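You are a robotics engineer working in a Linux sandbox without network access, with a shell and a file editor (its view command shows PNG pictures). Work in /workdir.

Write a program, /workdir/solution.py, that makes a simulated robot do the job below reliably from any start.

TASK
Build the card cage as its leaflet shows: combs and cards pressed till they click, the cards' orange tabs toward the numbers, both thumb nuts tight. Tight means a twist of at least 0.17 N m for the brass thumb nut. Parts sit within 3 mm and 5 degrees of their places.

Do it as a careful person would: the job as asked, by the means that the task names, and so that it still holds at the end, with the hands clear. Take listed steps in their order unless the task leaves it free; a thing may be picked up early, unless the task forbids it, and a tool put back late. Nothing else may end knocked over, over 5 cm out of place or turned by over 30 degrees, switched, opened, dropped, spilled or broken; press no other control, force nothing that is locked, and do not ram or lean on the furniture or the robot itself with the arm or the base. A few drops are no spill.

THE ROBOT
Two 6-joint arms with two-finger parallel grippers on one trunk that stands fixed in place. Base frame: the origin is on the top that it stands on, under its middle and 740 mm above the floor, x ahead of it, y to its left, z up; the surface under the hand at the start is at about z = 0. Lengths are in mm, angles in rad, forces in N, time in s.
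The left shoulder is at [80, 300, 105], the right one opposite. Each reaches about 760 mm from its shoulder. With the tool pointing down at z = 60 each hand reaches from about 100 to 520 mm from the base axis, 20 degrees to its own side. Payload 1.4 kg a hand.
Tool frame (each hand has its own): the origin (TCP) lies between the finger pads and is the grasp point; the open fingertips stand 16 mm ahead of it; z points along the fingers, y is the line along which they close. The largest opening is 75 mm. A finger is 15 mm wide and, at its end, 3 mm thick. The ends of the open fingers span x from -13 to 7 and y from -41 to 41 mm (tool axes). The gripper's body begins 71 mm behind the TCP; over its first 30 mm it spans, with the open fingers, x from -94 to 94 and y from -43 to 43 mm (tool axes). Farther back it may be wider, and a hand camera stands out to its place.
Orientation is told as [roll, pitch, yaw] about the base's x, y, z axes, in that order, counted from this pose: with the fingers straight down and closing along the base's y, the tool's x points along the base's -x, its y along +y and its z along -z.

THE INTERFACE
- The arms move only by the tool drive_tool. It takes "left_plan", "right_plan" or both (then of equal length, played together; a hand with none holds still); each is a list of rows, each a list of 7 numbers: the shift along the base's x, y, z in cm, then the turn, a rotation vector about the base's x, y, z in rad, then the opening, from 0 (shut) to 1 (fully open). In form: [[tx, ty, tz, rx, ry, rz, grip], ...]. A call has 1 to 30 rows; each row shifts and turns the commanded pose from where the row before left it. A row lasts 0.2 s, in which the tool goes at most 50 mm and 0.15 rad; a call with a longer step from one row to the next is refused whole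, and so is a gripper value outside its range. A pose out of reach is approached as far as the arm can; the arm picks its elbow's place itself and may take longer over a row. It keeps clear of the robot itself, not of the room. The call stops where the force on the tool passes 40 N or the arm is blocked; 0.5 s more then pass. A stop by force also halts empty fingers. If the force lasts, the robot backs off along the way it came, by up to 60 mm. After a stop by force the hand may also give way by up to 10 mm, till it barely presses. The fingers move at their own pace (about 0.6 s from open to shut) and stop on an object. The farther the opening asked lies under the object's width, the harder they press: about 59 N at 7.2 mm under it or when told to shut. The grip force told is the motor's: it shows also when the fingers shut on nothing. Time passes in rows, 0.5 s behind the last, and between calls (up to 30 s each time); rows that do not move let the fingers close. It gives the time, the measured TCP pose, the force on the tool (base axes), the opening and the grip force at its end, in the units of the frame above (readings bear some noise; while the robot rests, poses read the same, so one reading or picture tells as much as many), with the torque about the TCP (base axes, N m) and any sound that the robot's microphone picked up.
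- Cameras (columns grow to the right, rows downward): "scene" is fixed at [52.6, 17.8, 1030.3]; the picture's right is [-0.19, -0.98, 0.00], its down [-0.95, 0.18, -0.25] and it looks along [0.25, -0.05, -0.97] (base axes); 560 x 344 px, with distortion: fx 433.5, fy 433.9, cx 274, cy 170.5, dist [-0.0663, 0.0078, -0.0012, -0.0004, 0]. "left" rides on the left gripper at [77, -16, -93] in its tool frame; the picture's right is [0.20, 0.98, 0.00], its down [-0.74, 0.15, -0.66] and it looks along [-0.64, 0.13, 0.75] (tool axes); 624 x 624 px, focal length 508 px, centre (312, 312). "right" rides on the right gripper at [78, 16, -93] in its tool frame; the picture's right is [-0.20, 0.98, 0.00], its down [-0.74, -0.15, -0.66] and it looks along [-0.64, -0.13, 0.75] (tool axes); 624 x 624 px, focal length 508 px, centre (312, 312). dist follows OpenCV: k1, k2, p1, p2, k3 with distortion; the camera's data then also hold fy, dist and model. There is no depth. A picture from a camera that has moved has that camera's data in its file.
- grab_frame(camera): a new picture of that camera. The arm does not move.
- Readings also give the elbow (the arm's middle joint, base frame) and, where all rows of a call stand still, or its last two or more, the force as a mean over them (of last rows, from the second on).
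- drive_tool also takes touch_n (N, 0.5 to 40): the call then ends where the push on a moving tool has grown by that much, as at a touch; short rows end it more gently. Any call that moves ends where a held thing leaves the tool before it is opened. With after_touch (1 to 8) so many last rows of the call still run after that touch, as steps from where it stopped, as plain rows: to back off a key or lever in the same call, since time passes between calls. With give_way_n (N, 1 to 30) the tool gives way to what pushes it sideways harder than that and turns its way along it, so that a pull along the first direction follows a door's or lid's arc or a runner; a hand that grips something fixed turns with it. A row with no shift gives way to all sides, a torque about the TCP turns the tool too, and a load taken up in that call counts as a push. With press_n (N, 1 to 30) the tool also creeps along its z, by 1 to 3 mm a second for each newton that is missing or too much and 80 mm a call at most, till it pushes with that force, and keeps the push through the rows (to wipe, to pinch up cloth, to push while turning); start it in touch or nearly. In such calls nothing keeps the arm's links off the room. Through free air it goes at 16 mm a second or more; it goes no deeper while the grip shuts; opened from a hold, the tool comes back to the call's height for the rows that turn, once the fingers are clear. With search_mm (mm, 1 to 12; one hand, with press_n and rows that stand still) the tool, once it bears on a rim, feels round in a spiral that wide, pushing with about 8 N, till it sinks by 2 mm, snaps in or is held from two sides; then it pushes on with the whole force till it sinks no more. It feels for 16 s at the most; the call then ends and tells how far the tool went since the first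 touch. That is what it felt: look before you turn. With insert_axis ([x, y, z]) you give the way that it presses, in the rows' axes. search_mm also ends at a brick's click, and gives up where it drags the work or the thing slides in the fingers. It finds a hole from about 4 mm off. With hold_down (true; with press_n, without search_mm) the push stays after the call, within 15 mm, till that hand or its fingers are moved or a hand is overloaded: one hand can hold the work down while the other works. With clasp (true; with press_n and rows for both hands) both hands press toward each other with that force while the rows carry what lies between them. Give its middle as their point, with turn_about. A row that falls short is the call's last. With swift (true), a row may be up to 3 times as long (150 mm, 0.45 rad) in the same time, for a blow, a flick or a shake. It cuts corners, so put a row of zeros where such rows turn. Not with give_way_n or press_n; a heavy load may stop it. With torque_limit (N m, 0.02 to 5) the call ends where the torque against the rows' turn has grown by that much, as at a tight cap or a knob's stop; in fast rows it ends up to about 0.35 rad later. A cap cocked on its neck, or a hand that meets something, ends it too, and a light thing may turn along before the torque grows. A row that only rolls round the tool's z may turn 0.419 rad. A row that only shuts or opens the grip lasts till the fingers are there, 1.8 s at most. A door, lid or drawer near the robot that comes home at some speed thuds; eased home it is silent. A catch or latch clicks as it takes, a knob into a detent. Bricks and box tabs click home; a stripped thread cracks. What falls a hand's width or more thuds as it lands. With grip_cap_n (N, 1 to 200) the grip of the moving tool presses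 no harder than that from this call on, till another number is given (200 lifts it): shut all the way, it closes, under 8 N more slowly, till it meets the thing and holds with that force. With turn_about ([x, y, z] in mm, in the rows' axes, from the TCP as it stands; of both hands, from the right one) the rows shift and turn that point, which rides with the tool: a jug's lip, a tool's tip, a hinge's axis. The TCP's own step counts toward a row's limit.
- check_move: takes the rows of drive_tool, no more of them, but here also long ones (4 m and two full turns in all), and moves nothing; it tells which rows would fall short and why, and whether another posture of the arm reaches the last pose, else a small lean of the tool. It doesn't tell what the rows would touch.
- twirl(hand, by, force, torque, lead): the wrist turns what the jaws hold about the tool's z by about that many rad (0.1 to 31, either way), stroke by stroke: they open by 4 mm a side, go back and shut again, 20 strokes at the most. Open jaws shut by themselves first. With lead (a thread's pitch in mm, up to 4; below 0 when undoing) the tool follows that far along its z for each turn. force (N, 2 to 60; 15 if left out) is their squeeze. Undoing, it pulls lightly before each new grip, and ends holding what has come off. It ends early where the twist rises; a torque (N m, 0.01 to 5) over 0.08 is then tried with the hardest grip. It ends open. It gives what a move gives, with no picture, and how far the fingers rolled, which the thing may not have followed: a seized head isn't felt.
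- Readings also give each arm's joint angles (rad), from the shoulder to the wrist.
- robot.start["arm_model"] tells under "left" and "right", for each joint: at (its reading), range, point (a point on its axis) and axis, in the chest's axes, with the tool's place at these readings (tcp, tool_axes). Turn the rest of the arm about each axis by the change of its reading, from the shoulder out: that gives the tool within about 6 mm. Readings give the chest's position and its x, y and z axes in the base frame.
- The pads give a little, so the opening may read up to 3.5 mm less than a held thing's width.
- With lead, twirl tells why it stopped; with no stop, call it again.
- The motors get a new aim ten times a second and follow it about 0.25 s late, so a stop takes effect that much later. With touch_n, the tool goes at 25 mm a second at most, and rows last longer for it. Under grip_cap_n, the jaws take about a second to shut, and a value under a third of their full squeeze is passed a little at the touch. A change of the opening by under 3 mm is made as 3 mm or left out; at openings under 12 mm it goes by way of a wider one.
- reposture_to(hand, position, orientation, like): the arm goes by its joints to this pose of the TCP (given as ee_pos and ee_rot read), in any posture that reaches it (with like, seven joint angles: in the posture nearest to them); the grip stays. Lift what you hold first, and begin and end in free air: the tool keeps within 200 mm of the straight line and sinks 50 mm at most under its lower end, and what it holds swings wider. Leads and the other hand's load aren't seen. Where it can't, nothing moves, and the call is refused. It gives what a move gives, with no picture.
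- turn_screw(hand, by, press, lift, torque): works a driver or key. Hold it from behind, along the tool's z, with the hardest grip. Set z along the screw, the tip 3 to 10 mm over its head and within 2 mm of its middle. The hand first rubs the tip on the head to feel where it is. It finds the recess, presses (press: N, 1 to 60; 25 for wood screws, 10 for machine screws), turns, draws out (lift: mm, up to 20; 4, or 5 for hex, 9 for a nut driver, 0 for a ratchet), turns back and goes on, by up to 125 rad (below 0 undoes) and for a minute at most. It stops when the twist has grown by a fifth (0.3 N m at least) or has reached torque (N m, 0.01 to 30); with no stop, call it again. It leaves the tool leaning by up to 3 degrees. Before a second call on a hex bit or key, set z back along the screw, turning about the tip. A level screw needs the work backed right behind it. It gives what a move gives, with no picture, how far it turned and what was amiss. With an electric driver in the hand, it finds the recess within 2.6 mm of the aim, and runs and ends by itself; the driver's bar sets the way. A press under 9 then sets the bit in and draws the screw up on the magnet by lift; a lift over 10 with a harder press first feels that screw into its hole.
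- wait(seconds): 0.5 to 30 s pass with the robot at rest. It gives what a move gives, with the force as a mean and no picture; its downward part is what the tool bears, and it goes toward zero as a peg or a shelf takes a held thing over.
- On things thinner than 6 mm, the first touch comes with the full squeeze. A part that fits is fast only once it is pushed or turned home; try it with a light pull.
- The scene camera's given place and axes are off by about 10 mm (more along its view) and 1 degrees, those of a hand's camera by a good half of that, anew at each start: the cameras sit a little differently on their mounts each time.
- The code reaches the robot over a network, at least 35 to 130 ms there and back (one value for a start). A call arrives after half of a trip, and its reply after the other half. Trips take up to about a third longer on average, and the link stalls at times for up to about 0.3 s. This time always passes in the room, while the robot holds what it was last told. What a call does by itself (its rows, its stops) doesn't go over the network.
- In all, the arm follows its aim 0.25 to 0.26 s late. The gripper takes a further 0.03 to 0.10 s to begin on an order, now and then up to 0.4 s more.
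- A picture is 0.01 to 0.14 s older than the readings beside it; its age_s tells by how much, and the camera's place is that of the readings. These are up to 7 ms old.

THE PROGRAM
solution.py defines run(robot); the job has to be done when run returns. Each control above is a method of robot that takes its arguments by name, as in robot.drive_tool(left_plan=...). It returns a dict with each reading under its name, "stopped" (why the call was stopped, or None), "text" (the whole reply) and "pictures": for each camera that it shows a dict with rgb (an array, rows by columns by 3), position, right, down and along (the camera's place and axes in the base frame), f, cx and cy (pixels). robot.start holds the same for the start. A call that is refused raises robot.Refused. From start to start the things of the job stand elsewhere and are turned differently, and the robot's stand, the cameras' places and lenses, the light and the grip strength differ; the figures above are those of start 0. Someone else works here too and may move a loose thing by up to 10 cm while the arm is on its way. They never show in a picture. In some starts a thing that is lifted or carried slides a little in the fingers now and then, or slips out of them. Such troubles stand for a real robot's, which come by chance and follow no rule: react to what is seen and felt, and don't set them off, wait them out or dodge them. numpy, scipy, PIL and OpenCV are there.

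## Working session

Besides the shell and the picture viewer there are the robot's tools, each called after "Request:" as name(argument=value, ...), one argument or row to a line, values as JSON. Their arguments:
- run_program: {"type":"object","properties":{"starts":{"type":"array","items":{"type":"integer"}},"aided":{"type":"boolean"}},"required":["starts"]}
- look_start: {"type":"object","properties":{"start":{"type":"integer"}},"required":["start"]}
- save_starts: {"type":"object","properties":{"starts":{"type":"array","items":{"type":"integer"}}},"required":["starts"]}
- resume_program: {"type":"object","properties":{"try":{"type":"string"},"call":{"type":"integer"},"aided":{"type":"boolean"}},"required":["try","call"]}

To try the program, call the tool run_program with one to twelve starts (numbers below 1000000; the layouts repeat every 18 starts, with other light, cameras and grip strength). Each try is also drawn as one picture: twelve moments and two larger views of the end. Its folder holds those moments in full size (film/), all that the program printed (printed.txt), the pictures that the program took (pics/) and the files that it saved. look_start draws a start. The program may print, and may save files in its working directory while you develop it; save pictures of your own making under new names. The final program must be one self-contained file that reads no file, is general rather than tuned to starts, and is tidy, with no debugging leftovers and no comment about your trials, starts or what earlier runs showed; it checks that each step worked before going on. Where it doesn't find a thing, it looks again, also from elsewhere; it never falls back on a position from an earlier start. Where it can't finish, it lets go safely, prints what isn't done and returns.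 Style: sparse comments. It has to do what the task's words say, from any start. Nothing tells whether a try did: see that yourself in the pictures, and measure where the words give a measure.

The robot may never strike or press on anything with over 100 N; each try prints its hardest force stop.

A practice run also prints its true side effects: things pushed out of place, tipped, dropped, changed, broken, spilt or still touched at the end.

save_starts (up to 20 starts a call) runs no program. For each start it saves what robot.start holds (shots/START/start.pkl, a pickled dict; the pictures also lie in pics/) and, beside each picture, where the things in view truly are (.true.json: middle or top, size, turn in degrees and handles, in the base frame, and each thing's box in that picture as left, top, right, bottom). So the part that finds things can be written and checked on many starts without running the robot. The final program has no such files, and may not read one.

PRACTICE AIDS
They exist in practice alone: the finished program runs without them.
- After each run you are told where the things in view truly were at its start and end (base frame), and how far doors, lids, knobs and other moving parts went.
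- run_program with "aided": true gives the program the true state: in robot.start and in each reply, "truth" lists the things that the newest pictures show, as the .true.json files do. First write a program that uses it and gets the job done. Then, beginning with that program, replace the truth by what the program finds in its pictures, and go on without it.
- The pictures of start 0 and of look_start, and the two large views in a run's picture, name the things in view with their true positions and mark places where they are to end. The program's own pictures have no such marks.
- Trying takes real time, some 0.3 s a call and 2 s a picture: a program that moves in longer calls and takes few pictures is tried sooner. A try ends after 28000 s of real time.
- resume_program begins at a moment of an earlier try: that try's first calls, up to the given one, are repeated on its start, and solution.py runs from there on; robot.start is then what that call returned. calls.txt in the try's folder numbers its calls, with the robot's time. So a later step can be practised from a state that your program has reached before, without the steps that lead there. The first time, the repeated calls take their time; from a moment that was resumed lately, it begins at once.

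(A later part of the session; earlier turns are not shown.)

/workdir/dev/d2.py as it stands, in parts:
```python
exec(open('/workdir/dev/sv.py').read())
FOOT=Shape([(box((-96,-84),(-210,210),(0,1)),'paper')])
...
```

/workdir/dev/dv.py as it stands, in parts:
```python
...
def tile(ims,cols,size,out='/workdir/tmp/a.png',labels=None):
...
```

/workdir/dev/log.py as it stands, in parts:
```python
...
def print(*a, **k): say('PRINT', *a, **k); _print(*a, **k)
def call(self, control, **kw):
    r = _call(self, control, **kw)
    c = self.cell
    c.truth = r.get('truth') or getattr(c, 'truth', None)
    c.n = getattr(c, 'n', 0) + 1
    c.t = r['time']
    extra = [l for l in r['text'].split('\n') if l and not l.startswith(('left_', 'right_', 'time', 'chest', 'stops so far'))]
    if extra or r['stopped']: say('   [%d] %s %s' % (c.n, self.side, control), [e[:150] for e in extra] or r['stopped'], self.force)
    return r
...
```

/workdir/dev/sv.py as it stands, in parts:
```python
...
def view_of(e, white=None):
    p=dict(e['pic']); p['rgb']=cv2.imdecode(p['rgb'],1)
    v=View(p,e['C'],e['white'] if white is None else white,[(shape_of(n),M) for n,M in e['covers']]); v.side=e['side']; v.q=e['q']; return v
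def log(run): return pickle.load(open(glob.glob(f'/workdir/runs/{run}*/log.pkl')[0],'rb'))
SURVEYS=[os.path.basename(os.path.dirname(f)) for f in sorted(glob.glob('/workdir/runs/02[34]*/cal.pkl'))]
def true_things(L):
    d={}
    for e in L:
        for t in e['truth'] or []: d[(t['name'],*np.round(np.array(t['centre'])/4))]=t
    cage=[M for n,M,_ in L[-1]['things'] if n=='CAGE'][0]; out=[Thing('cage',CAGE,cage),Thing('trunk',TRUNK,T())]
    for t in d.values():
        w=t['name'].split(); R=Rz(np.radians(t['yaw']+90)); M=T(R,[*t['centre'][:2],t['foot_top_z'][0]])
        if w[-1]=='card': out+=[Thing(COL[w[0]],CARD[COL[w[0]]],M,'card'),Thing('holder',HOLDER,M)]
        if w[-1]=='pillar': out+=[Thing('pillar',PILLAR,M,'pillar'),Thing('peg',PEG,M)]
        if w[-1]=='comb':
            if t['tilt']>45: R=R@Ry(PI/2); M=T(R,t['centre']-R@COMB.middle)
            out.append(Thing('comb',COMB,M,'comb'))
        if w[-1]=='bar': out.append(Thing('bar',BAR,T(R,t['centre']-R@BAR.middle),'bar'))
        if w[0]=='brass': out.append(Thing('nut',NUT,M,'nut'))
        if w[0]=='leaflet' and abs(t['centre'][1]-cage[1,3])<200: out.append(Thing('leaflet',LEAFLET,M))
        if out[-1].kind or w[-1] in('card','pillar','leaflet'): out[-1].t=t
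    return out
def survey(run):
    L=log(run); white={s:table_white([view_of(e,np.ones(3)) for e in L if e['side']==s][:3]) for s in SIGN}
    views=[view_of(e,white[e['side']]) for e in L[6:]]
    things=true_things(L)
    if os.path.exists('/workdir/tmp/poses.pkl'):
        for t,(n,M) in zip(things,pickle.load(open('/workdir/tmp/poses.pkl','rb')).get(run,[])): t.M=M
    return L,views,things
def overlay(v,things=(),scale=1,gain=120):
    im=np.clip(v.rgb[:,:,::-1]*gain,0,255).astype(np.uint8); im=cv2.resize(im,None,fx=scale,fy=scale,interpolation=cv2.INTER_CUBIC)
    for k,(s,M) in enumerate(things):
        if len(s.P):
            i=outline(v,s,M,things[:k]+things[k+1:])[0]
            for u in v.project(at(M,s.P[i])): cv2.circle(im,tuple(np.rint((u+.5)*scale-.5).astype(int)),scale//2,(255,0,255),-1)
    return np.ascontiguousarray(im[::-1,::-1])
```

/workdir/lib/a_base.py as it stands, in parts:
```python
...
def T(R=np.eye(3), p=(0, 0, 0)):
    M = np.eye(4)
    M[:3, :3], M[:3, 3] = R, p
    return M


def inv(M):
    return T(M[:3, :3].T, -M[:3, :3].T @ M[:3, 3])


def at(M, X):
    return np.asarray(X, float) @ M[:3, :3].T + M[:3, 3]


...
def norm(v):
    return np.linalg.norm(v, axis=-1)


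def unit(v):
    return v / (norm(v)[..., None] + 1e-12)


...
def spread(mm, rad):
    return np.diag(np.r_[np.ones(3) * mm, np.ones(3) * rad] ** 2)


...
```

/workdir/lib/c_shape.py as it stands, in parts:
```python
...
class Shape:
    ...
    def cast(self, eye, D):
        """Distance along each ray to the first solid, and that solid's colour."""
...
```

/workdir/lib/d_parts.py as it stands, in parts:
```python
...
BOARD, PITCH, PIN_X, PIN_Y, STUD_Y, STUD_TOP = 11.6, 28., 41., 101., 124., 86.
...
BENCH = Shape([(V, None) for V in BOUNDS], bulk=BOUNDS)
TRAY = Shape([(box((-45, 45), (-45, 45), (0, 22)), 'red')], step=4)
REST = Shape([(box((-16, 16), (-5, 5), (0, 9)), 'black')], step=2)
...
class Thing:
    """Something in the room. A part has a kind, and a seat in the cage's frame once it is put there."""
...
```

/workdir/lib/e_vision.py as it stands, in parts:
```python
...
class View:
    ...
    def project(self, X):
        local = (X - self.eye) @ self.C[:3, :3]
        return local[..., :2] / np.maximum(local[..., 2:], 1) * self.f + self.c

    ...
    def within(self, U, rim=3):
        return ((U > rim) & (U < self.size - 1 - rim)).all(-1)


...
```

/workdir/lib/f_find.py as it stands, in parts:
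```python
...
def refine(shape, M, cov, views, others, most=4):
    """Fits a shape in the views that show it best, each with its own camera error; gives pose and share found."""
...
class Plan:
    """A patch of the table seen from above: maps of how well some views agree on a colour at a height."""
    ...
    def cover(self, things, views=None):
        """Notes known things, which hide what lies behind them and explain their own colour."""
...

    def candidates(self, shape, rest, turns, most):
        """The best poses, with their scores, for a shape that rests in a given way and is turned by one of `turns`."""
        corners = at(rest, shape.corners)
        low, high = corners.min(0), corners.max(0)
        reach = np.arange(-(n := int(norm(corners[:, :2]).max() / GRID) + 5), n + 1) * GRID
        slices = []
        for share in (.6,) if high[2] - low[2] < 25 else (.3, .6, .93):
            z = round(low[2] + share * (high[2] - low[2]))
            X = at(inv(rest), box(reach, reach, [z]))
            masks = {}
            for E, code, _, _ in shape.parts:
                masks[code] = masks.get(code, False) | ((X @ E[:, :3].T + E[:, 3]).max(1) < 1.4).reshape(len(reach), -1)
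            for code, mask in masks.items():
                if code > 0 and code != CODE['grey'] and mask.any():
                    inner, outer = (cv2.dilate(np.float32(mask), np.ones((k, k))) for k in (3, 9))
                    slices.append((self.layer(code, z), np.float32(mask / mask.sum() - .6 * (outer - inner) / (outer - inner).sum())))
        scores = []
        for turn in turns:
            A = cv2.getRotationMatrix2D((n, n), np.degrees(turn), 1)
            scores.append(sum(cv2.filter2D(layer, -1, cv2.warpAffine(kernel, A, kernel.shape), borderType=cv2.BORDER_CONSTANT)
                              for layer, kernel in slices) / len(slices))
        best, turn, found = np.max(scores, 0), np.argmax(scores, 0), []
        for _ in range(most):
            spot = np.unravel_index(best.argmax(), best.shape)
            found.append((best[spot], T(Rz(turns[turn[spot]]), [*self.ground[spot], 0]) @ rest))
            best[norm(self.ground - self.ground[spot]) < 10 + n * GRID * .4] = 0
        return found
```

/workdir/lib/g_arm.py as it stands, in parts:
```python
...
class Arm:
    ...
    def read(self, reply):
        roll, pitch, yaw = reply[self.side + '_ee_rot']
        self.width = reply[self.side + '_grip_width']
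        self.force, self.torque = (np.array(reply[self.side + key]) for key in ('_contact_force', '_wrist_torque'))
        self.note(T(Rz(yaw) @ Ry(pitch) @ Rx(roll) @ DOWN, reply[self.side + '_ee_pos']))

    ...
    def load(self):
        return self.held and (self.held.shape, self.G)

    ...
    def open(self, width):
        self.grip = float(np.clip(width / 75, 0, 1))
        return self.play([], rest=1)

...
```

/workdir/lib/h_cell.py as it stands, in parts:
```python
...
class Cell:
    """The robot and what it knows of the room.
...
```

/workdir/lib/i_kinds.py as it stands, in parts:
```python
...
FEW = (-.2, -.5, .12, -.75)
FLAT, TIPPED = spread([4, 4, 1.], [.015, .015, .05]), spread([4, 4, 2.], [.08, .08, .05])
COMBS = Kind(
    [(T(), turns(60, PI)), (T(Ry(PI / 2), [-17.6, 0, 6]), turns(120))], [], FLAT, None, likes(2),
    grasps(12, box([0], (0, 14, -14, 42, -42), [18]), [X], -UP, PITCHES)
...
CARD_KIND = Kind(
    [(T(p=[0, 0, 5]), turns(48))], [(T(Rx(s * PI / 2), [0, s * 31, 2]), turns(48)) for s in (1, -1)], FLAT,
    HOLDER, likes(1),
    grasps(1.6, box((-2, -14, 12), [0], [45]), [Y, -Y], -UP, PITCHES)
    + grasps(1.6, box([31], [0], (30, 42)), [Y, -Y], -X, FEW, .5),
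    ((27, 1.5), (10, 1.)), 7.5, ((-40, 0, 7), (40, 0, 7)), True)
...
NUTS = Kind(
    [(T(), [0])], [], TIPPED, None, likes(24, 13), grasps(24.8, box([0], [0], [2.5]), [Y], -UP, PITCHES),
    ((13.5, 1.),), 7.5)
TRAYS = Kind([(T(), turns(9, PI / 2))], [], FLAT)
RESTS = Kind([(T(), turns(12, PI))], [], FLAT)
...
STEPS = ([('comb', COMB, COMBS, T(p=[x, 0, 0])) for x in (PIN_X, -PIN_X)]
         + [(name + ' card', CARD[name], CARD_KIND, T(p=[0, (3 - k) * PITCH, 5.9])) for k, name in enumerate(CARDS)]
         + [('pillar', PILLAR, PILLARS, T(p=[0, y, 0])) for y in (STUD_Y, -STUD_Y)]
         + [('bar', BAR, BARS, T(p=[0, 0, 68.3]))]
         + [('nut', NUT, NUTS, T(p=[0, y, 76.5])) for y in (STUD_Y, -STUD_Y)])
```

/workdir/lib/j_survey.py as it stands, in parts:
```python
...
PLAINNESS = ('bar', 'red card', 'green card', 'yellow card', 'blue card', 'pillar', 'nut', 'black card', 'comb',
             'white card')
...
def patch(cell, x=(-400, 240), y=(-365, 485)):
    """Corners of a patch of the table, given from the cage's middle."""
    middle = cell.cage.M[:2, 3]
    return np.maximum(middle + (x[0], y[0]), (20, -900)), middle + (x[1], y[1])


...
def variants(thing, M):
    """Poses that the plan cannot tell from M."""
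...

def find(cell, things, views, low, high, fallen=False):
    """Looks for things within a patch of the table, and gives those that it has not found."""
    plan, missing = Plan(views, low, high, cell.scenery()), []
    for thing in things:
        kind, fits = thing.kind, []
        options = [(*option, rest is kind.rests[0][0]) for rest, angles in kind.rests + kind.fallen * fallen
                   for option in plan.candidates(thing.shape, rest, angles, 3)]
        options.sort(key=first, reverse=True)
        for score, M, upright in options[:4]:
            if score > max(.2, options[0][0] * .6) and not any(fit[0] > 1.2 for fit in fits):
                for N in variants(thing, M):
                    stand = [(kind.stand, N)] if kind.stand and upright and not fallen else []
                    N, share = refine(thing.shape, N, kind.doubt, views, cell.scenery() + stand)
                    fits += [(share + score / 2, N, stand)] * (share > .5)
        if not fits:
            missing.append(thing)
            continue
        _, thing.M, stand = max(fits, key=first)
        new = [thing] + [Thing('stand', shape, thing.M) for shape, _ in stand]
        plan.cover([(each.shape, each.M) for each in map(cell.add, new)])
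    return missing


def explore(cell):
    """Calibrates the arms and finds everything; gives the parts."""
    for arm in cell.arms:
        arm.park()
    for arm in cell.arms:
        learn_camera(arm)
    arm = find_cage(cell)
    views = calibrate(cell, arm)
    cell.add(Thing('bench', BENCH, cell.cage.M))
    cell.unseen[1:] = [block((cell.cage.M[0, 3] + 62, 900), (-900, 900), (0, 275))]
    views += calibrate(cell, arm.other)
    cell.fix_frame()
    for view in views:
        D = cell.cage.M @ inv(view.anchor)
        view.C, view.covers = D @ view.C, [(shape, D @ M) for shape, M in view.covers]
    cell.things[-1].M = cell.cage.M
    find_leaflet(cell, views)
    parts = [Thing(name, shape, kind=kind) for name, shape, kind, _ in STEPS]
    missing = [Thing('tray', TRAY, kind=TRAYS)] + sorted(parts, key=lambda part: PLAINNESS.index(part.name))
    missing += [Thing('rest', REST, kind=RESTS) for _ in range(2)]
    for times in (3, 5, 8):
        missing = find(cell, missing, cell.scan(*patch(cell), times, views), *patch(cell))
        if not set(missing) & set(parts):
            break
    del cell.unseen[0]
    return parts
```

Request:
run_program(
  starts=[20,28,39,29],
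  aided=true,
)

```text
start 20: the program ran to its end; ended at 194 s after 95 calls; force stops 0; side effects: none; picture: runs/025_start20/film.png
truly, at the start (base frame, mm): spacer pillar middle [303.0, -220.0, 38.0], turned -90.0 degrees; spacer pillar middle [303.0, -275.0, 38.0], turned -90.0 degrees; locking bar middle [208.0, -105.0, 12.0], turned -83.0 degrees; guide comb middle [319.0, -31.0, 18.0], turned -86.0 degrees; guide comb middle [275.0, -80.0, 18.0], turned -86.0 degrees; power card middle [418.0, -341.0, 37.0], turned -90.0 degrees; processor card middle [418.0, 129.0, 37.0], turned -90.0 degrees; memory card middle [418.0, 219.0, 37.0], turned -90.0 degrees; memory card middle [418.0, -251.0, 37.0], turned -90.0 degrees; video card middle [288.0, 139.0, 37.0], turned -90.0 degrees; sound card middle [418.0, 174.0, 37.0], turned -90.0 degrees; port card middle [418.0, -296.0, 37.0], turned -90.0 degrees; brass thumb nut middle [425.0, -387.0, 7.0], turned -102.0 degrees; brass thumb nut middle [237.0, -348.0, 7.0], turned -36.0 degrees; scrap tray middle [398.0, 365.0, 11.0], turned -90.0 degrees; steel thumb nut middle [374.0, 524.0, 76.0], turned -90.0 degrees
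truly, at the end (base frame, mm): spacer pillar middle [303.0, -220.0, 38.0], turned -90.0 degrees; spacer pillar middle [303.0, -275.0, 38.0], turned -90.0 degrees; locking bar middle [208.0, -105.0, 12.0], turned -83.0 degrees; guide comb middle [319.0, -31.0, 18.0], turned -86.0 degrees; guide comb middle [275.0, -80.0, 18.0], turned -86.0 degrees; power card middle [418.0, -341.0, 37.0], turned -90.0 degrees; processor card middle [418.0, 129.0, 37.0], turned -90.0 degrees; memory card middle [418.0, 219.0, 37.0], turned -90.0 degrees; memory card middle [418.0, -251.0, 37.0], turned -90.0 degrees; video card middle [288.0, 139.0, 37.0], turned -90.0 degrees; sound card middle [418.0, 174.0, 37.0], turned -90.0 degrees; port card middle [418.0, -296.0, 37.0], turned -90.0 degrees; brass thumb nut middle [425.0, -387.0, 7.0], turned -102.0 degrees; brass thumb nut middle [237.0, -348.0, 7.0], turned -36.0 degrees; scrap tray middle [398.0, 365.0, 11.0], turned -90.0 degrees; leaflet middle [619.0, -68.0, 133.0], turned -88.0 degrees

start 28: the program ran to its end; ended at 231 s after 106 calls; force stops 0; side effects: none; picture: runs/025_start28/film.png
truly, at the start (base frame, mm): spacer pillar middle [303.0, -320.0, 38.0], turned -90.0 degrees; spacer pillar middle [303.0, -375.0, 38.0], turned -90.0 degrees; locking bar middle [218.0, -152.0, 13.0], turned -90.0 degrees; guide comb middle [339.0, -167.0, 18.0], turned -94.0 degrees; guide comb middle [278.0, -155.0, 18.0], turned -101.0 degrees; power card middle [418.0, -441.0, 37.0], turned -90.0 degrees; processor card middle [418.0, 29.0, 37.0], turned -90.0 degrees; memory card middle [418.0, -351.0, 37.0], turned -90.0 degrees; video card middle [288.0, 39.0, 37.0], turned -90.0 degrees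; sound card middle [418.0, 74.0, 37.0], turned -90.0 degrees; port card middle [418.0, -396.0, 37.0], turned -90.0 degrees; brass thumb nut middle [234.0, -360.0, 7.0], turned 48.0 degrees; brass thumb nut middle [121.0, -239.0, 7.0], turned -49.0 degrees; scrap tray middle [398.0, 265.0, 11.0], turned -90.0 degrees; steel thumb nut middle [374.0, 424.0, 76.0], turned -90.0 degrees; cooling fan middle [374.0, 480.0, 62.0], turned -90.0 degrees
truly, at the end (base frame, mm): spacer pillar middle [303.0, -320.0, 38.0], turned -90.0 degrees; spacer pillar middle [303.0, -375.0, 38.0], turned -90.0 degrees; locking bar middle [218.0, -152.0, 13.0], turned -90.0 degrees; guide comb middle [339.0, -167.0, 18.0], turned -94.0 degrees; guide comb middle [278.0, -155.0, 18.0], turned -101.0 degrees; power card middle [418.0, -441.0, 37.0], turned -90.0 degrees; memory card middle [418.0, -351.0, 37.0], turned -90.0 degrees; video card middle [288.0, 39.0, 37.0], turned -90.0 degrees; port card middle [418.0, -396.0, 37.0], turned -90.0 degrees; brass thumb nut middle [234.0, -360.0, 7.0], turned 48.0 degrees; brass thumb nut middle [121.0, -239.0, 7.0], turned -49.0 degrees; scrap tray middle [398.0, 265.0, 11.0], turned -90.0 degrees; steel thumb nut middle [374.0, 424.0, 76.0], turned -90.0 degrees; cooling fan middle [374.0, 480.0, 62.0], turned -90.0 degrees; heat sink middle [374.0, 480.0, 47.0], turned -90.0 degrees; new processor middle [374.0, 480.0, 24.0], turned -90.0 degrees

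start 39: the program ran to its end; ended at 148 s after 71 calls; force stops 0; side effects: none; picture: runs/025_start39/film.png
truly, at the start (base frame, mm): spacer pillar middle [203.0, -220.0, 38.0], turned -90.0 degrees; spacer pillar middle [203.0, -275.0, 38.0], turned -90.0 degrees; locking bar middle [96.0, -16.0, 12.0], turned -79.0 degrees; guide comb middle [395.0, 163.0, 6.0], turned 93.0 degrees; guide comb middle [155.0, -57.0, 18.0], turned -90.0 degrees; power card middle [318.0, -341.0, 37.0], turned -90.0 degrees; processor card middle [318.0, 129.0, 37.0], turned -90.0 degrees; memory card middle [318.0, 219.0, 37.0], turned -90.0 degrees; memory card middle [318.0, -251.0, 37.0], turned -90.0 degrees; video card middle [188.0, 139.0, 37.0], turned -90.0 degrees; sound card middle [318.0, 174.0, 37.0], turned -90.0 degrees; port card middle [318.0, -296.0, 37.0], turned -90.0 degrees; brass thumb nut middle [411.0, -350.0, 7.0], turned -140.0 degrees; scrap tray middle [298.0, 365.0, 11.0], turned -90.0 degrees; steel thumb nut middle [274.0, 524.0, 76.0], turned -90.0 degrees; leaflet middle [527.0, -60.0, 133.0], turned -90.0 degrees
truly, at the end (base frame, mm): spacer pillar middle [203.0, -220.0, 38.0], turned -90.0 degrees; spacer pillar middle [203.0, -275.0, 38.0], turned -90.0 degrees; locking bar middle [96.0, -16.0, 12.0], turned -79.0 degrees; guide comb middle [395.0, 163.0, 6.0], turned 93.0 degrees; guide comb middle [155.0, -57.0, 18.0], turned -90.0 degrees; power card middle [318.0, -341.0, 37.0], turned -90.0 degrees; processor card middle [318.0, 129.0, 37.0], turned -90.0 degrees; memory card middle [318.0, 219.0, 37.0], turned -90.0 degrees; memory card middle [318.0, -251.0, 37.0], turned -90.0 degrees; video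 card middle [188.0, 139.0, 37.0], turned -90.0 degrees; sound card middle [318.0, 174.0, 37.0], turned -90.0 degrees; port card middle [318.0, -296.0, 37.0], turned -90.0 degrees; brass thumb nut middle [411.0, -350.0, 7.0], turned -140.0 degrees; brass thumb nut middle [153.0, -396.0, 7.0], turned 12.0 degrees; scrap tray middle [298.0, 365.0, 11.0], turned -90.0 degrees; leaflet middle [527.0, 580.0, 133.0], turned -90.0 degrees

start 29: the program ran to its end; ended at 193 s after 94 calls; force stops 0; side effects: none; picture: runs/025_start29/film.png
truly, at the start (base frame, mm): spacer pillar middle [303.0, -420.0, 38.0], turned -90.0 degrees; spacer pillar middle [303.0, -475.0, 38.0], turned -90.0 degrees; locking bar middle [235.0, -244.0, 10.0], turned -63.0 degrees; guide comb middle [501.0, -186.0, 6.0], turned 91.0 degrees; guide comb middle [162.0, -511.0, 6.0], turned 36.0 degrees; power card middle [418.0, -541.0, 37.0], turned -90.0 degrees; processor card middle [418.0, -71.0, 37.0], turned -90.0 degrees; memory card middle [418.0, 19.0, 37.0], turned -90.0 degrees; memory card middle [418.0, -451.0, 37.0], turned -90.0 degrees; video card middle [288.0, -61.0, 37.0], turned -90.0 degrees; sound card middle [418.0, -26.0, 37.0], turned -90.0 degrees; port card middle [418.0, -496.0, 37.0], turned -90.0 degrees; brass thumb nut middle [302.0, -540.0, 7.0], turned -19.0 degrees; brass thumb nut middle [347.0, -322.0, 7.0], turned -134.0 degrees; steel thumb nut middle [374.0, 324.0, 76.0], turned -90.0 degrees; cooling fan middle [374.0, 380.0, 62.0], turned -90.0 degrees
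truly, at the end (base frame, mm): spacer pillar middle [303.0, -420.0, 38.0], turned -90.0 degrees; spacer pillar middle [303.0, -475.0, 38.0], turned -90.0 degrees; locking bar middle [235.0, -244.0, 10.0], turned -63.0 degrees; guide comb middle [501.0, -186.0, 6.0], turned 91.0 degrees; guide comb middle [162.0, -511.0, 6.0], turned 36.0 degrees; power card middle [418.0, -541.0, 37.0], turned -90.0 degrees; processor card middle [418.0, -71.0, 37.0], turned -90.0 degrees; memory card middle [418.0, 19.0, 37.0], turned -90.0 degrees; memory card middle [418.0, -451.0, 37.0], turned -90.0 degrees; video card middle [288.0, -61.0, 37.0], turned -90.0 degrees; sound card middle [418.0, -26.0, 37.0], turned -90.0 degrees; port card middle [418.0, -496.0, 37.0], turned -90.0 degrees; brass thumb nut middle [302.0, -540.0, 7.0], turned -19.0 degrees; brass thumb nut middle [347.0, -322.0, 7.0], turned -134.0 degrees; scrap tray middle [398.0, 165.0, 11.0], turned -90.0 degrees; leaflet middle [627.0, -260.0, 133.0], turned -90.0 degrees
```

```bash
cd /workdir && for s in 20 28 39 29; do echo == $s; grep -v -e '^  pic' -e '^    refine' -e '^stand' -e trunk -e bench runs/025_start$s/dev.txt | sed -E 's/ +/ /g; s/\. / /g; s/\.\]/]/g' | tr '\n' ';' | cut -c1-1300; echo; done; grep '^  pic' runs/025_start20/dev.txt | head -14
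```

```text
== 20
 [1] left drive_tool ["left joints allow a turn about the tool's z of: [2.269, -2.269]"] [1.3 0.1 0.3]; [2] right drive_tool ["right joints allow a turn about the tool's z of: [2.269, -2.269]"] [0.9 0.3 1.6]; [3] left drive_tool ["left joints allow a turn about the tool's z of: [2.269, -2.269]"] [-0.9 0.4 -0.4]; [5] left drive_tool ["left joints allow a turn about the tool's z of: [2.269, -2.269]"] [ 0.6 1 -0.6]; [7] left drive_tool ["left joints allow a turn about the tool's z of: [2.269, -2.269]"] [0.5 0 0.3]; [9] left drive_tool ["left joints allow a turn about the tool's z of: [2.269, -2.269]"] [-0.6 -0.1 0.6]; [10] right drive_tool ["right joints allow a turn about the tool's z of: [2.269, -2.269]"] [-1 0.1 -0.3]; [12] right drive_tool ["right joints allow a turn about the tool's z of: [2.269, -2.269]"] [ 1.1 -0.2 1 ]; [14] right drive_tool ["right joints allow a turn about the tool's z of: [2.269, -2.269]"] [0.3 0.3 0.9]; [16] right drive_tool ["right joints allow a turn about the tool's z of: [2.269, -2.269]"] [1.5 0.2 1.4]; [17] right drive_tool ["right joints allow a turn about the tool's z of: [2.094, -2.269]"] [-0.9 -0.2 -0.7]; [19] right drive_tool ["right joints allow a turn about the tool's z of: [1.745, -2.618]"] [0.4 0.2 0.3]; [21] right drive_tool ["right joints 

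== 28
 [1] left drive_tool ["left joints allow a turn about the tool's z of: [2.269, -2.269]"] [0.7 0.1 1.4]; [2] right drive_tool ["right joints allow a turn about the tool's z of: [2.269, -2.269]"] [ 0.9 -0.6 0.4]; [3] left drive_tool ["left joints allow a turn about the tool's z of: [2.269, -2.269]"] [-0.4 1.1 0.8]; [5] left drive_tool ["left joints allow a turn about the tool's z of: [2.269, -2.269]"] [-0.3 0 0.6]; [7] left drive_tool ["left joints allow a turn about the tool's z of: [2.269, -2.269]"] [-0.3 -0.3 0.2]; [9] left drive_tool ["left joints allow a turn about the tool's z of: [2.269, -2.269]"] [0.4 0.1 0.2]; [10] right drive_tool ["right joints allow a turn about the tool's z of: [2.269, -2.269]"] [ 0.9 -0.9 0.4]; [12] right drive_tool ["right joints allow a turn about the tool's z of: [2.269, -2.269]"] [ 0.4 -0.2 0.7]; [14] right drive_tool ["right joints allow a turn about the tool's z of: [2.269, -2.269]"] [0.6 0.2 0.4]; [16] right drive_tool ["right joints allow a turn about the tool's z of: [2.269, -2.269]"] [ 0.6 -0.5 0.8]; [17] right drive_tool ["right joints allow a turn about the tool's z of: [1.047, -2.443]"] [-0.7 -0.1 -1 ]; [19] right drive_tool ["right joints allow a turn about the tool's z of: [2.269, -2.094]"] [ 0.1 -1.4 0.9]; [21] right drive_tool ["right

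== 39
 [1] left drive_tool ["left joints allow a turn about the tool's z of: [2.269, -2.269]"] [1 0 0.9]; [2] right drive_tool ["right joints allow a turn about the tool's z of: [2.269, -2.269]"] [-0.2 -0.7 1.4]; [3] left drive_tool ["left joints allow a turn about the tool's z of: [2.269, -2.269]"] [0.6 0.4 1 ]; [5] left drive_tool ["left joints allow a turn about the tool's z of: [2.269, -2.269]"] [ 0 0.4 -0.5]; [7] left drive_tool ["left joints allow a turn about the tool's z of: [2.269, -2.269]"] [ 0.7 0.5 -0.2]; [9] left drive_tool ["left joints allow a turn about the tool's z of: [2.269, -2.269]"] [ 1.4 -0.3 0.8]; [10] right drive_tool ["right joints allow a turn about the tool's z of: [2.269, -2.269]"] [0.8 0.1 1.2]; [12] right drive_tool ["right joints allow a turn about the tool's z of: [2.269, -2.269]"] [ 0 -0.7 0.1]; [14] right drive_tool ["right joints allow a turn about the tool's z of: [2.269, -2.269]"] [0.8 1.3 0.8]; [16] right drive_tool ["right joints allow a turn about the tool's z of: [2.269, -2.269]"] [0.9 0.1 1 ]; [17] right drive_tool ["right joints allow a turn about the tool's z of: [1.222, -3.316]"] [-0.3 0.2 -0.4]; [19] right drive_tool ["right joints allow a turn about the tool's z of: [1.396, -2.967]"] [-1.1 -1.8 -0.2]; [21] right drive_tool ["right joints a

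== 29
 [1] left drive_tool ["left joints allow a turn about the tool's z of: [2.269, -2.269]"] [ 0.3 -0.3 0.9]; [2] right drive_tool ["right joints allow a turn about the tool's z of: [2.269, -2.269]"] [1 0.3 1 ]; [3] left drive_tool ["left joints allow a turn about the tool's z of: [2.269, -2.269]"] [0 1.6 0 ]; [5] left drive_tool ["left joints allow a turn about the tool's z of: [2.269, -2.269]"] [0 1.3 0.3]; [7] left drive_tool ["left joints allow a turn about the tool's z of: [2.269, -2.269]"] [-0.2 0 1.2]; [9] left drive_tool ["left joints allow a turn about the tool's z of: [2.269, -2.269]"] [ 0.2 -0.7 0.3]; [10] right drive_tool ["right joints allow a turn about the tool's z of: [2.269, -2.269]"] [-0.8 -0.7 -0.4]; [12] right drive_tool ["right joints allow a turn about the tool's z of: [2.269, -2.269]"] [-0.5 -0.7 1.2]; [14] right drive_tool ["right joints allow a turn about the tool's z of: [2.269, -2.269]"] [-0.8 -0.1 0.5]; [16] right drive_tool ["right joints allow a turn about the tool's z of: [2.269, -2.269]"] [ 0.2 0.3 -0.6]; [17] right drive_tool ["right joints allow a turn about the tool's z of: [2.094, -2.269]"] [ 0.3 -0.1 -0.8]; [19] right drive_tool ["right joints allow a turn about the tool's z of: [2.094, -2.269]"] [0.8 0.4 1.1]; [21] right drive_tool ["right joints

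  pic 6 [18] right cage 434/481 [-8.2 -6.2  8.7  1.1 -1.3  2.6] 
  pic 7 [20] right cage 465/482 [ 4.5 -3.8 -0.7 -0.6 -0.  -0.1] 
  pic 8 [22] right cage 476/480 [-2.1 -1.3 -4.9 -0.1  0.7 -0.4] 
  pic 9 [24] right cage 401/471 [ 0.9  1.6 -0.3  0.2 -0.1  0. ] 
  pic 10 [26] right cage 363/448 [-1.   1.3  1.6 -0.2 -0.1  0.2] 
  pic 11 [28] right cage 431/463 [ 1.6 -1.2  0.6 -0.  -0.1 -0.2] 
  pic 12 [31] left cage 487/496 [ -2.6   5.5 -10.6   2.3   2.   -0.6] 
  pic 13 [33] left cage 467/483 [ 5.5  2.8  5.3  0.3  0.1 -0.1] 
  pic 14 [35] left cage 418/438 [-0.8  1.5 -1.1 -0.  -0.   0. ] 
  pic 15 [37] left cage 478/482 [ 1.8 -2.5  3.1  0.  -0.   0. ] 
  pic 16 [39] left cage 403/407 [-0.6 -0.6  1.7  0.2 -0.  -0.1] 
  pic 17 [41] left cage 176/187 [-2.   5.  -4.1  0.5  0.1  0.1] 
  pic 18 [43] left cage None 
  pic 19 [46] right cage None 
```

```bash
cd /workdir && sed -i "s/if l and not l.startswith(('left_', 'right_', 'time', 'chest', 'stops so far'))/if l and 'joints allow' not in l and not l.startswith(('left_', 'right_', 'time', 'chest', 'stops so far'))/" dev/log.py && for s in 20 28 39 29; do echo == $s; grep -v -e '^  pic' -e '^    refine' -e '^stand' -e trunk -e bench -e 'joints allow' runs/025_start$s/dev.txt | sed -E 's/ +/ /g; s/\. / /g; s/\.\]/]/g; s/\[ /[/g' | tr '\n' ';' | cut -c1-1300; echo; done
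```

```text
== 20
Traceback (most recent call last):; File "solution.py", line 1305, in run; parts = explore(c); File "solution.py", line 1229, in explore; missing = find(cell, missing, cell.scan(*patch(cell), times, views), *patch(cell)); File "solution.py", line 1198, in find; fits += [(share + score / 2, N, stand)] * (share > .5); ~~~~~~~~~~~~~~~~~~~~~~~~~~~~~~~~^~~~~~~~~~~~~~;TypeError: can't multiply sequence by non-int of type 'numpy.bool';;real time 146 cpu 24;

== 28
Traceback (most recent call last):; File "solution.py", line 1305, in run; parts = explore(c); File "solution.py", line 1229, in explore; missing = find(cell, missing, cell.scan(*patch(cell), times, views), *patch(cell)); File "solution.py", line 1198, in find; fits += [(share + score / 2, N, stand)] * (share > .5); ~~~~~~~~~~~~~~~~~~~~~~~~~~~~~~~~^~~~~~~~~~~~~~;TypeError: can't multiply sequence by non-int of type 'numpy.bool';;real time 165 cpu 23;

== 39
Traceback (most recent call last):; File "solution.py", line 1305, in run; parts = explore(c); File "solution.py", line 1229, in explore; missing = find(cell, missing, cell.scan(*patch(cell), times, views), *patch(cell)); File "solution.py", line 1198, in find; fits += [(share + score / 2, N, stand)] * (share > .5); ~~~~~~~~~~~~~~~~~~~~~~~~~~~~~~~~^~~~~~~~~~~~~~;TypeError: can't multiply sequence by non-int of type 'numpy.bool';;real time 106 cpu 16;

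== 29
Traceback (most recent call last):; File "solution.py", line 1305, in run; parts = explore(c); File "solution.py", line 1229, in explore; missing = find(cell, missing, cell.scan(*patch(cell), times, views), *patch(cell)); File "solution.py", line 1198, in find; fits += [(share + score / 2, N, stand)] * (share > .5); ~~~~~~~~~~~~~~~~~~~~~~~~~~~~~~~~^~~~~~~~~~~~~~;TypeError: can't multiply sequence by non-int of type 'numpy.bool';;real time 140 cpu 21;
```

```bash
cd /workdir && python3 - <<'E'
def sub(f,a,b):
    s=open(f).read(); assert a in s,(f,a); open(f,'w').write(s.replace(a,b))
sub('lib/j_survey.py',"                    fits += [(share + score / 2, N, stand)] * (share > .5)\n","                    if share > .5:\n                        fits.append((share + score / 2, N, stand))\n")
sub('dev/sv.py',"    p=dict(e['pic']); p['rgb']=cv2.imdecode(p['rgb'],1)\n","    p=dict(e['pic']); p['rgb']=cv2.imdecode(p['rgb'],1) if p['rgb'] is not None else cv2.imread(e['file'])[:,:,::-1]\n")
sub('dev/sv.py',"def log(run): return pickle.load(open(glob.glob(f'/workdir/runs/{run}*/log.pkl')[0],'rb'))",
"""def log(run):
    f=glob.glob(f'/workdir/runs/{run}*/log.pkl')[0]; L=pickle.load(open(f,'rb')); files=[p for p in sorted(glob.glob(os.path.dirname(f)+'/pics/*.png'),key=lambda p:int(os.path.basename(p).split('_')[0])) if '/000_' not in p]
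    for e,p in zip(L,files): e['file']=p
    return L""")
E
cat > dev/d3.py <<'E'
"find() on logged surveys against truth"
exec(open('/workdir/dev/sv.py').read())
class C: 
    scenery=Cell.scenery; add=Cell.add
for run in sys.argv[1:] or SURVEYS:
    L,views,things=survey(run); t0=time.time()
    c=C(); c.cage=things[0]; c.things=[t for t in things if t.name in('cage','trunk','leaflet')]+[Thing('bench',BENCH,c.cage.M)]
    parts=[Thing(n,s,kind=k) for n,s,k,_ in STEPS]
    want=[Thing('tray',TRAY,kind=TRAYS)]+sorted(parts,key=lambda p:PLAINNESS.index(p.name))+[Thing('rest',REST,kind=RESTS) for _ in range(2)]
    missing=find(c,want,views,*patch(c)); out=[]
    off=np.median([min((p.centre-t.centre for t in things if t.shape is p.shape),key=norm) for p in parts if p.M is not None and any(t.shape is p.shape for t in things)],0)
    for p in want:
        if p.M is None: out.append('NO '+p.name); continue
        mine=[t for t in things if t.shape is p.shape]
        if not mine: out.append('%s %s'%(p.name[:4],(p.centre-c.cage.M[:3,3])[:2].round().astype(int))); continue
        t=min(mine,key=lambda t:norm(t.centre-p.centre)); d=norm(t.centre-p.centre+off); a=np.degrees(np.arccos(np.clip(abs(p.M[:3,1]@t.M[:3,1]),0,1)))*(p.name not in('nut','pillar'))
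        tilt=np.degrees(np.arccos(p.M[2,2])); tt=getattr(t,'t',{}).get('tilt',0)
        if d>4 or a>2.5 or abs(tilt-tt)>3 or p.kind is CARD_KIND and p.M[0,0]<0: out.append('%s d%.0f a%.0f t%.0f/%d'%(p.name,d,a,tilt,tt))
    print(run,off.round(1),'; '.join(out),'%.0fs'%(time.time()-t0),flush=True)
E
(python3 dev/d3.py 025_start20 025_start28 025_start39 025_start29 023_start19 023_start21 023_start26 > /tmp/o1 2>&1 & python3 dev/d3.py 023_start29 024_start22 024_start23 024_start27 024_start31 024_start32 024_start33 024_start35 > /tmp/o2 2>&1; wait; cat /tmp/o1 /tmp/o2)
```

```text
025_start20 [ 1.5 -4.1 -0.4] tray [-12 430]; bar d3 a3 t3/3; red card d6 a1 t1/0; green card d10 a1 t1/0; yellow card d8 a1 t1/0; blue card d8 a2 t1/0; pillar d4 a0 t0/0; nut d7 a0 t1/0; nut d7 a0 t13/0; black card d8 a1 t1/0; comb d5 a1 t0/0; NO white card; rest [-201   98]; rest [ -25 -212] 77s
025_start28 [ 5.3 -7.1 -0.7] tray [-10 428]; bar d5 a1 t1/0; red card d5 a2 t1/0; green card d9 a2 t1/0; yellow card d8 a2 t1/0; blue card d10 a2 t2/0; nut d3 a0 t9/0; black card d8 a2 t1/0; white card d5 a2 t1/0; rest [  -1 -244]; NO rest 80s
025_start39 [-3.9 -3.4 -0.2] tray [-16 428]; bar d3 a3 t20/17; red card d6 a1 t0/0; green card d5 a1 t1/0; pillar d5 a0 t0/0; nut d9 a0 t2/0; nut d9 a0 t8/0; white card d5 a1 t0/0; NO rest; NO rest 69s
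025_start29 [ 3.6 -3.   0.2] tray [-24 428]; bar d5 a3 t8/3; green card d5 a1 t1/0; yellow card d5 a1 t1/0; nut d3 a0 t4/0; NO nut; comb d25 a2 t90/90; rest [-200  -77]; NO rest 73s
023_start19 [-0.   0.7  0.1] tray [-20 429]; bar d2 a1 t25/28; nut d4 a0 t6/0; nut d4 a0 t5/0; rest [-205  -75]; rest [-205   96] 71s
023_start21 [-0.1  0.2  0.3] tray [-21 428]; bar d0 a1 t20/17; nut d2 a0 t3/0; NO black card; white card d2 a3 t1/0; rest [-205   94]; NO rest 74s
023_start26 [0.  0.1 0.2] tray [-19 427]; nut d5 a0 t14/0; nut d5 a0 t1/0; comb d5 a0 t90/90; rest [ -13 -242]; NO rest 61s
023_start29 [0.3 0.3 0.3] tray [-23 428]; nut d2 a0 t5/0; nut d2 a0 t8/0; rest [-203  -77]; NO rest 54s
024_start22 [-0.1  0.5  0.4] tray [-20 427]; bar d4 a0 t10/0; nut d2 a0 t12/0; nut d5 a0 t2/0; rest [ -15 -241]; NO rest 51s
024_start23 [-0.4  0.1  0. ] tray [-20 429]; bar d1 a1 t15/19; nut d2 a0 t8/0; nut d3 a0 t5/0; rest [-205  -76]; NO rest 71s
024_start27 [-0.1  0.2  0.5] tray [-19 427]; nut d6 a0 t3/0; rest [-204  -77]; rest [-204   96] 51s
024_start31 [-0.3  0.4 -0.5] tray [-22 428]; nut d1 a0 t4/0; nut d3 a0 t6/0; comb d4 a0 t90/90; comb d5 a0 t91/90; white card d0 a5 t1/0; rest [ -16 -275]; NO rest 58s
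024_start32 [0.  0.3 0.2] tray [-20 427]; nut d2 a0 t3/0; rest [-204  -76]; NO rest 60s
024_start33 [-0.1  0.1 -0. ] tray [-20 427]; nut d4 a0 t2/0; nut d5 a0 t13/0; rest [-204  -74]; rest [-205   95] 45s
024_start35 [-0.   0.2  0.4] tray [-19 427]; nut d4 a0 t4/0; rest [-206  -76]; rest [ -19 -242] 74s
```

```bash
cd /workdir && python3 - <<'E'
def sub(f,a,b):
    s=open(f).read(); assert a in s,(f,a); open(f,'w').write(s.replace(a,b))
sub('dev/sv.py',"    for t in d.values():\n","    for t in d.values():\n        pass\n    REL = {'processor card': (0, 189), 'sound card': (0, 234), 'video card': (-130, 199), 'port card': (0, -236), 'power card': (0, -281)}\n    K=[np.array(t['centre'][:2])-REL[t['name']] for t in d.values() if t['name'] in REL][0]; D=cage@inv(T(p=[*K,BOARD]))\n    for t in d.values():\n")
sub('dev/sv.py',"out[-1].t=t\n    return out","out[-1].t=t\n    for t in out[2:]: t.M=D@t.M\n    return out")
sub('lib/i_kinds.py',"FLAT, TIPPED = spread([4, 4, 1.], [.015, .015, .05]), spread([4, 4, 2.], [.08, .08, .05])","FLAT = spread([4, 4, 1.], [.015, .015, .05])")
sub('lib/i_kinds.py',"[], TIPPED,","[], FLAT,")
s=open('lib/j_survey.py').read()
a=s.index('def find(cell'); b=s.index('def explore')
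s=s[:a]+'''def find(cell, things, views, low, high, fallen=False):
    """Looks for things within a patch of the table, and gives those that it has not found."""
    plan, missing = Plan(views, low, high, cell.scenery()), []
    for thing in things:
        kind, fits = thing.kind, []
        stands = [each.centre for each in cell.things if each.name == 'stand' and not fallen]
        options = [(score, M) for rest, angles in kind.rests + kind.fallen * fallen
                   for score, M in plan.candidates(thing.shape, rest, angles, 6, stands) if score > .15]
        for score, M in sorted(options, key=first, reverse=True)[:6]:
            for N in variants(thing, M):
                stand = [kind.stand] if kind.stand and not fallen else []
                N, share = refine(thing.shape, N, kind.doubt, views, cell.scenery() + [(shape, N) for shape in stand])
                if share > .5:
                    fits.append((share + score / 2, N, stand))
                if share < .3 or share > .82:
                    break
            if fits and max(map(first, fits)) > .7 + score / 2:
                break
        if fits:
            _, thing.M, stand = max(fits, key=first)
            new = [thing] + [Thing('stand', shape, thing.M) for shape in stand]
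            plan.cover([(each.shape, each.M) for each in map(cell.add, new)])
        else:
            missing.append(thing)
    return missing


'''+s[b:]
open('lib/j_survey.py','w').write(s)
sub('lib/f_find.py',"def candidates(self, shape, rest, turns, most):","def candidates(self, shape, rest, turns, most, taken=()):")
sub('lib/f_find.py',"        for _ in range(most):\n            spot","        for point in taken:\n            best[norm((self.ground - point[:2]) / (45, 20)) < 1] = 0\n        for _ in range(most):\n            spot")
E
cat >> dev/d3.py <<'E'
E
sed -i "s/^class C: /_r=refine\ndef refine(shape,M,*a):\n    N,s=_r(shape,M,*a)\n    if os.environ.get('V'): print('   ',[k for k,v in {**CARD,**globals()}.items() if v is shape][0],at(M,shape.middle).round(),at(N,shape.middle).round(),'%.2f'%s)\n    return N,s\nclass C: /" dev/d3.py
(python3 dev/d3.py 025_start20 025_start28 025_start39 025_start29 023_start19 023_start21 023_start26 > /tmp/o1 2>&1 & python3 dev/d3.py 023_start29 024_start22 024_start23 024_start27 024_start31 024_start32 024_start33 024_start35 > /tmp/o2 2>&1; wait; cat /tmp/o1 /tmp/o2)
```

```text
025_start20 [-1.1  1.4 -0.5] tray [-12 430]; bar d2 a3 t3/3; nut d5 a0 t0/0; nut d4 a0 t0/0; comb d4 a0 t0/0; rest [-201   98]; rest [   2 -243] 47s
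025_start28 [-1.  -0.3 -0.6] tray [-10 428]; comb d4 a1 t1/0; rest [  19 -199]; NO rest 64s
025_start39 [-0.3 -1.2 -0.2] tray [-16 428]; pillar d5 a0 t0/0; nut d6 a0 t0/0; rest [-203   97]; rest [  18 -200] 59s
025_start29 [-0.1  0.1  0.2] tray [-24 428]; bar d6 a3 t8/3; NO nut; comb d10 a2 t90/90; rest [-200  -77]; rest [ -21 -198] 46s
023_start19 [-0.   0.4  0.1] tray [-20 429]; bar d2 a0 t11/28; rest [-205  -75]; rest [-205   96] 38s
023_start21 [-0.3  0.1  0.3] tray [-21 428]; NO black card; white card d2 a3 t1/0; rest [-205   93]; NO rest 33s
023_start26 [0.  0.1 0.4] tray [-19 427]; nut d5 a0 t0/0; comb d4 a0 t90/90; rest [ -13 -242]; NO rest 31s
023_start29 [0.2 0.2 0.3] tray [-23 428]; rest [-203  -77]; NO rest 33s
024_start22 [-0.1  0.5  0.4] tray [-20 427]; bar d4 a0 t10/0; nut d4 a0 t0/0; NO rest; NO rest 30s
024_start23 [-0.4  0.2  0.3] tray [-20 429]; rest [-205  -76]; rest [  10 -242] 41s
024_start27 [0.  0.2 0.5] tray [-19 427]; rest [-204   96]; rest [-204  -77] 38s
024_start31 [-0.2  0.5 -0.5] tray [-22 428]; comb d5 a0 t91/90; white card d0 a5 t1/0; rest [ -16 -275]; NO rest 33s
024_start32 [0.  0.3 0.2] tray [-20 427]; bar d5 a0 t5/2; rest [-204  -76]; NO rest 33s
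024_start33 [-0.1  0.4 -0. ] tray [-20 427]; rest [-204  -74]; rest [-205   95] 31s
024_start35 [-0.1  0.2  0.4] tray [-19 427]; nut d1 a0 t1/8; rest [-206  -76]; rest [ -19 -242] 35s
```

```bash
cd /workdir && (V=1 python3 dev/d3.py 023_start21 | grep -e black -e REST > /tmp/o1 &  V=1 python3 dev/d3.py 025_start29 | grep -e NUT -e COMB -e BAR > /tmp/o2; wait; cat /tmp/o1 /tmp/o2 | cut -c1-150); cat > /tmp/v1.py <<'E'
exec(open('/workdir/dev/sv.py').read())
def crops(run,P,size=90,most=6):
    L,views,things=survey(run); out=[]
    P=at(things[0].M,P)
    for k,v in sorted(enumerate(views),key=lambda kv:norm(kv[1].eye-P)):
        u=v.project(P)
        if v.within(u,20) and np.isinf(cast(v.covers,v.eye,unit(P-v.eye)[None])[0][0]):
            im=overlay(v,[(t.shape,t.M) for t in things],2)[::-1,::-1]; r=int(size*v.f/norm(v.eye-P))
            out.append(cv2.getRectSubPix(np.ascontiguousarray(im),(2*r,2*r),tuple(u*2))[::-1,::-1].copy())
    return (out+[np.zeros((9,9,3),np.uint8)]*most)[:most]
if __name__=='__main__':
    tile(crops('023_start21',[0,189,25],140)+crops('025_start29',[347-418,-322+260,-5])+crops('025_start29',[302-418,-540+260,-5])+crops('024_start22',[-205,-76,-5]),6,280)
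E
cp /tmp/v1.py dev/crops.py; python3 /tmp/v1.py
```

```text
    black [318. 134.  37.] [317. 129.  37.] 0.33
    black [317. 136.  37.] [318. 132.  36.] 0.38
    black [272. 142.  37.] [272. 142.  37.] 0.31
    black [273. 143.  37.] [273. 143.  37.] 0.34
    black [ 313. -283.   37.] [ 316. -277.   37.] 0.26
    black [ 268. -257.   37.] [ 268. -257.   37.] 0.16
    black [240. 143.  37.] [240. 143.  37.] 0.34
    black [240. 142.  37.] [240. 142.  37.] 0.30
    black [350. 138.  37.] [331. 143.  36.] 0.45
    black [350. 137.  37.] [349. 133.  36.] 0.22
    REST [345. 127.   4.] [341. 127.   4.] 0.42
    REST [292. 130.   4.] [292. 130.   4.] 0.34
    REST [112.  35.   4.] [113.  33.   4.] 0.72
    REST [345. 127.   4.] [341. 127.   4.] 0.42
    REST [292. 130.   4.] [292. 130.   4.] 0.34
    REST [100. 185.   4.] [100. 185.   4.] 0.13
    REST [ 488. -280.    4.] [ 490. -279.    5.] 0.33
    REST [108. 212.   4.] [ 96. 213.   5.] 0.17
    REST [315. 130.   4.] [315. 130.   4.] 0.24
023_start21 [-0.3  0.1  0.3] tray [-21 428]; NO black card; white card d2 a3 t1/0; rest [-205   93]; NO rest 33s
    BAR [ 238. -242.   10.] [ 241. -247.    6.] 0.90
    NUT [ 355. -322.    6.] [ 357. -320.    7.] 0.43
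    NUT [ 305. -545.    6.] [ 308. -545.    6.] 0.83
    NUT [ 355. -322.    6.] [ 357. -320.    7.] 0.43
    NUT [ 338. -315.    6.] [ 338. -315.    6.] 0.43
    NUT [ 363. -340.    6.] [ 361. -324.    6.] 0.50
    COMB [ 165. -517.    6.] [ 166. -516.    7.] 0.86
    COMB [ 503. -187.    6.] [ 503. -187.    6.] 0.42
    COMB [ 502. -173.    6.] [ 505. -178.    6.] 0.59
    COMB [ 503. -201.    6.] [ 503. -201.    6.] 0.37
    COMB [ 501. -159.    6.] [ 501. -159.    6.] 0.40
    COMB [ 504. -215.    6.] [ 504. -215.    6.] 0.33
    COMB [ 503. -187.    6.] [ 500. -185.    7.] 0.42
    COMB [ 503. -201.    6.] [ 507. -204.    7.] 0.45
    COMB [ 502. -173.    6.] [ 487. -181.    5.] 0.40
    COMB [ 504. -215.    6.] [ 506. -216.    7.] 0.39
    COMB [ 501. -159.    6.] [ 501. -159.    6.] 0.33
    COMB [ 505. -247.    6.] [ 508. -238.    7.] 0.40
    COMB [ 506. -261.    6.] [ 506. -261.    6.] 0.38
    COMB [ 505. -233.    6.] [ 506. -233.    7.] 0.37
    COMB [ 507. -275.    6.] [ 507. -275.    6.] 0.26
    COMB [ 500. -127.    6.] [ 500. -127.    6.] 0.33
    COMB [ 500. -113.    6.] [ 500. -113.    6.] 0.28
```

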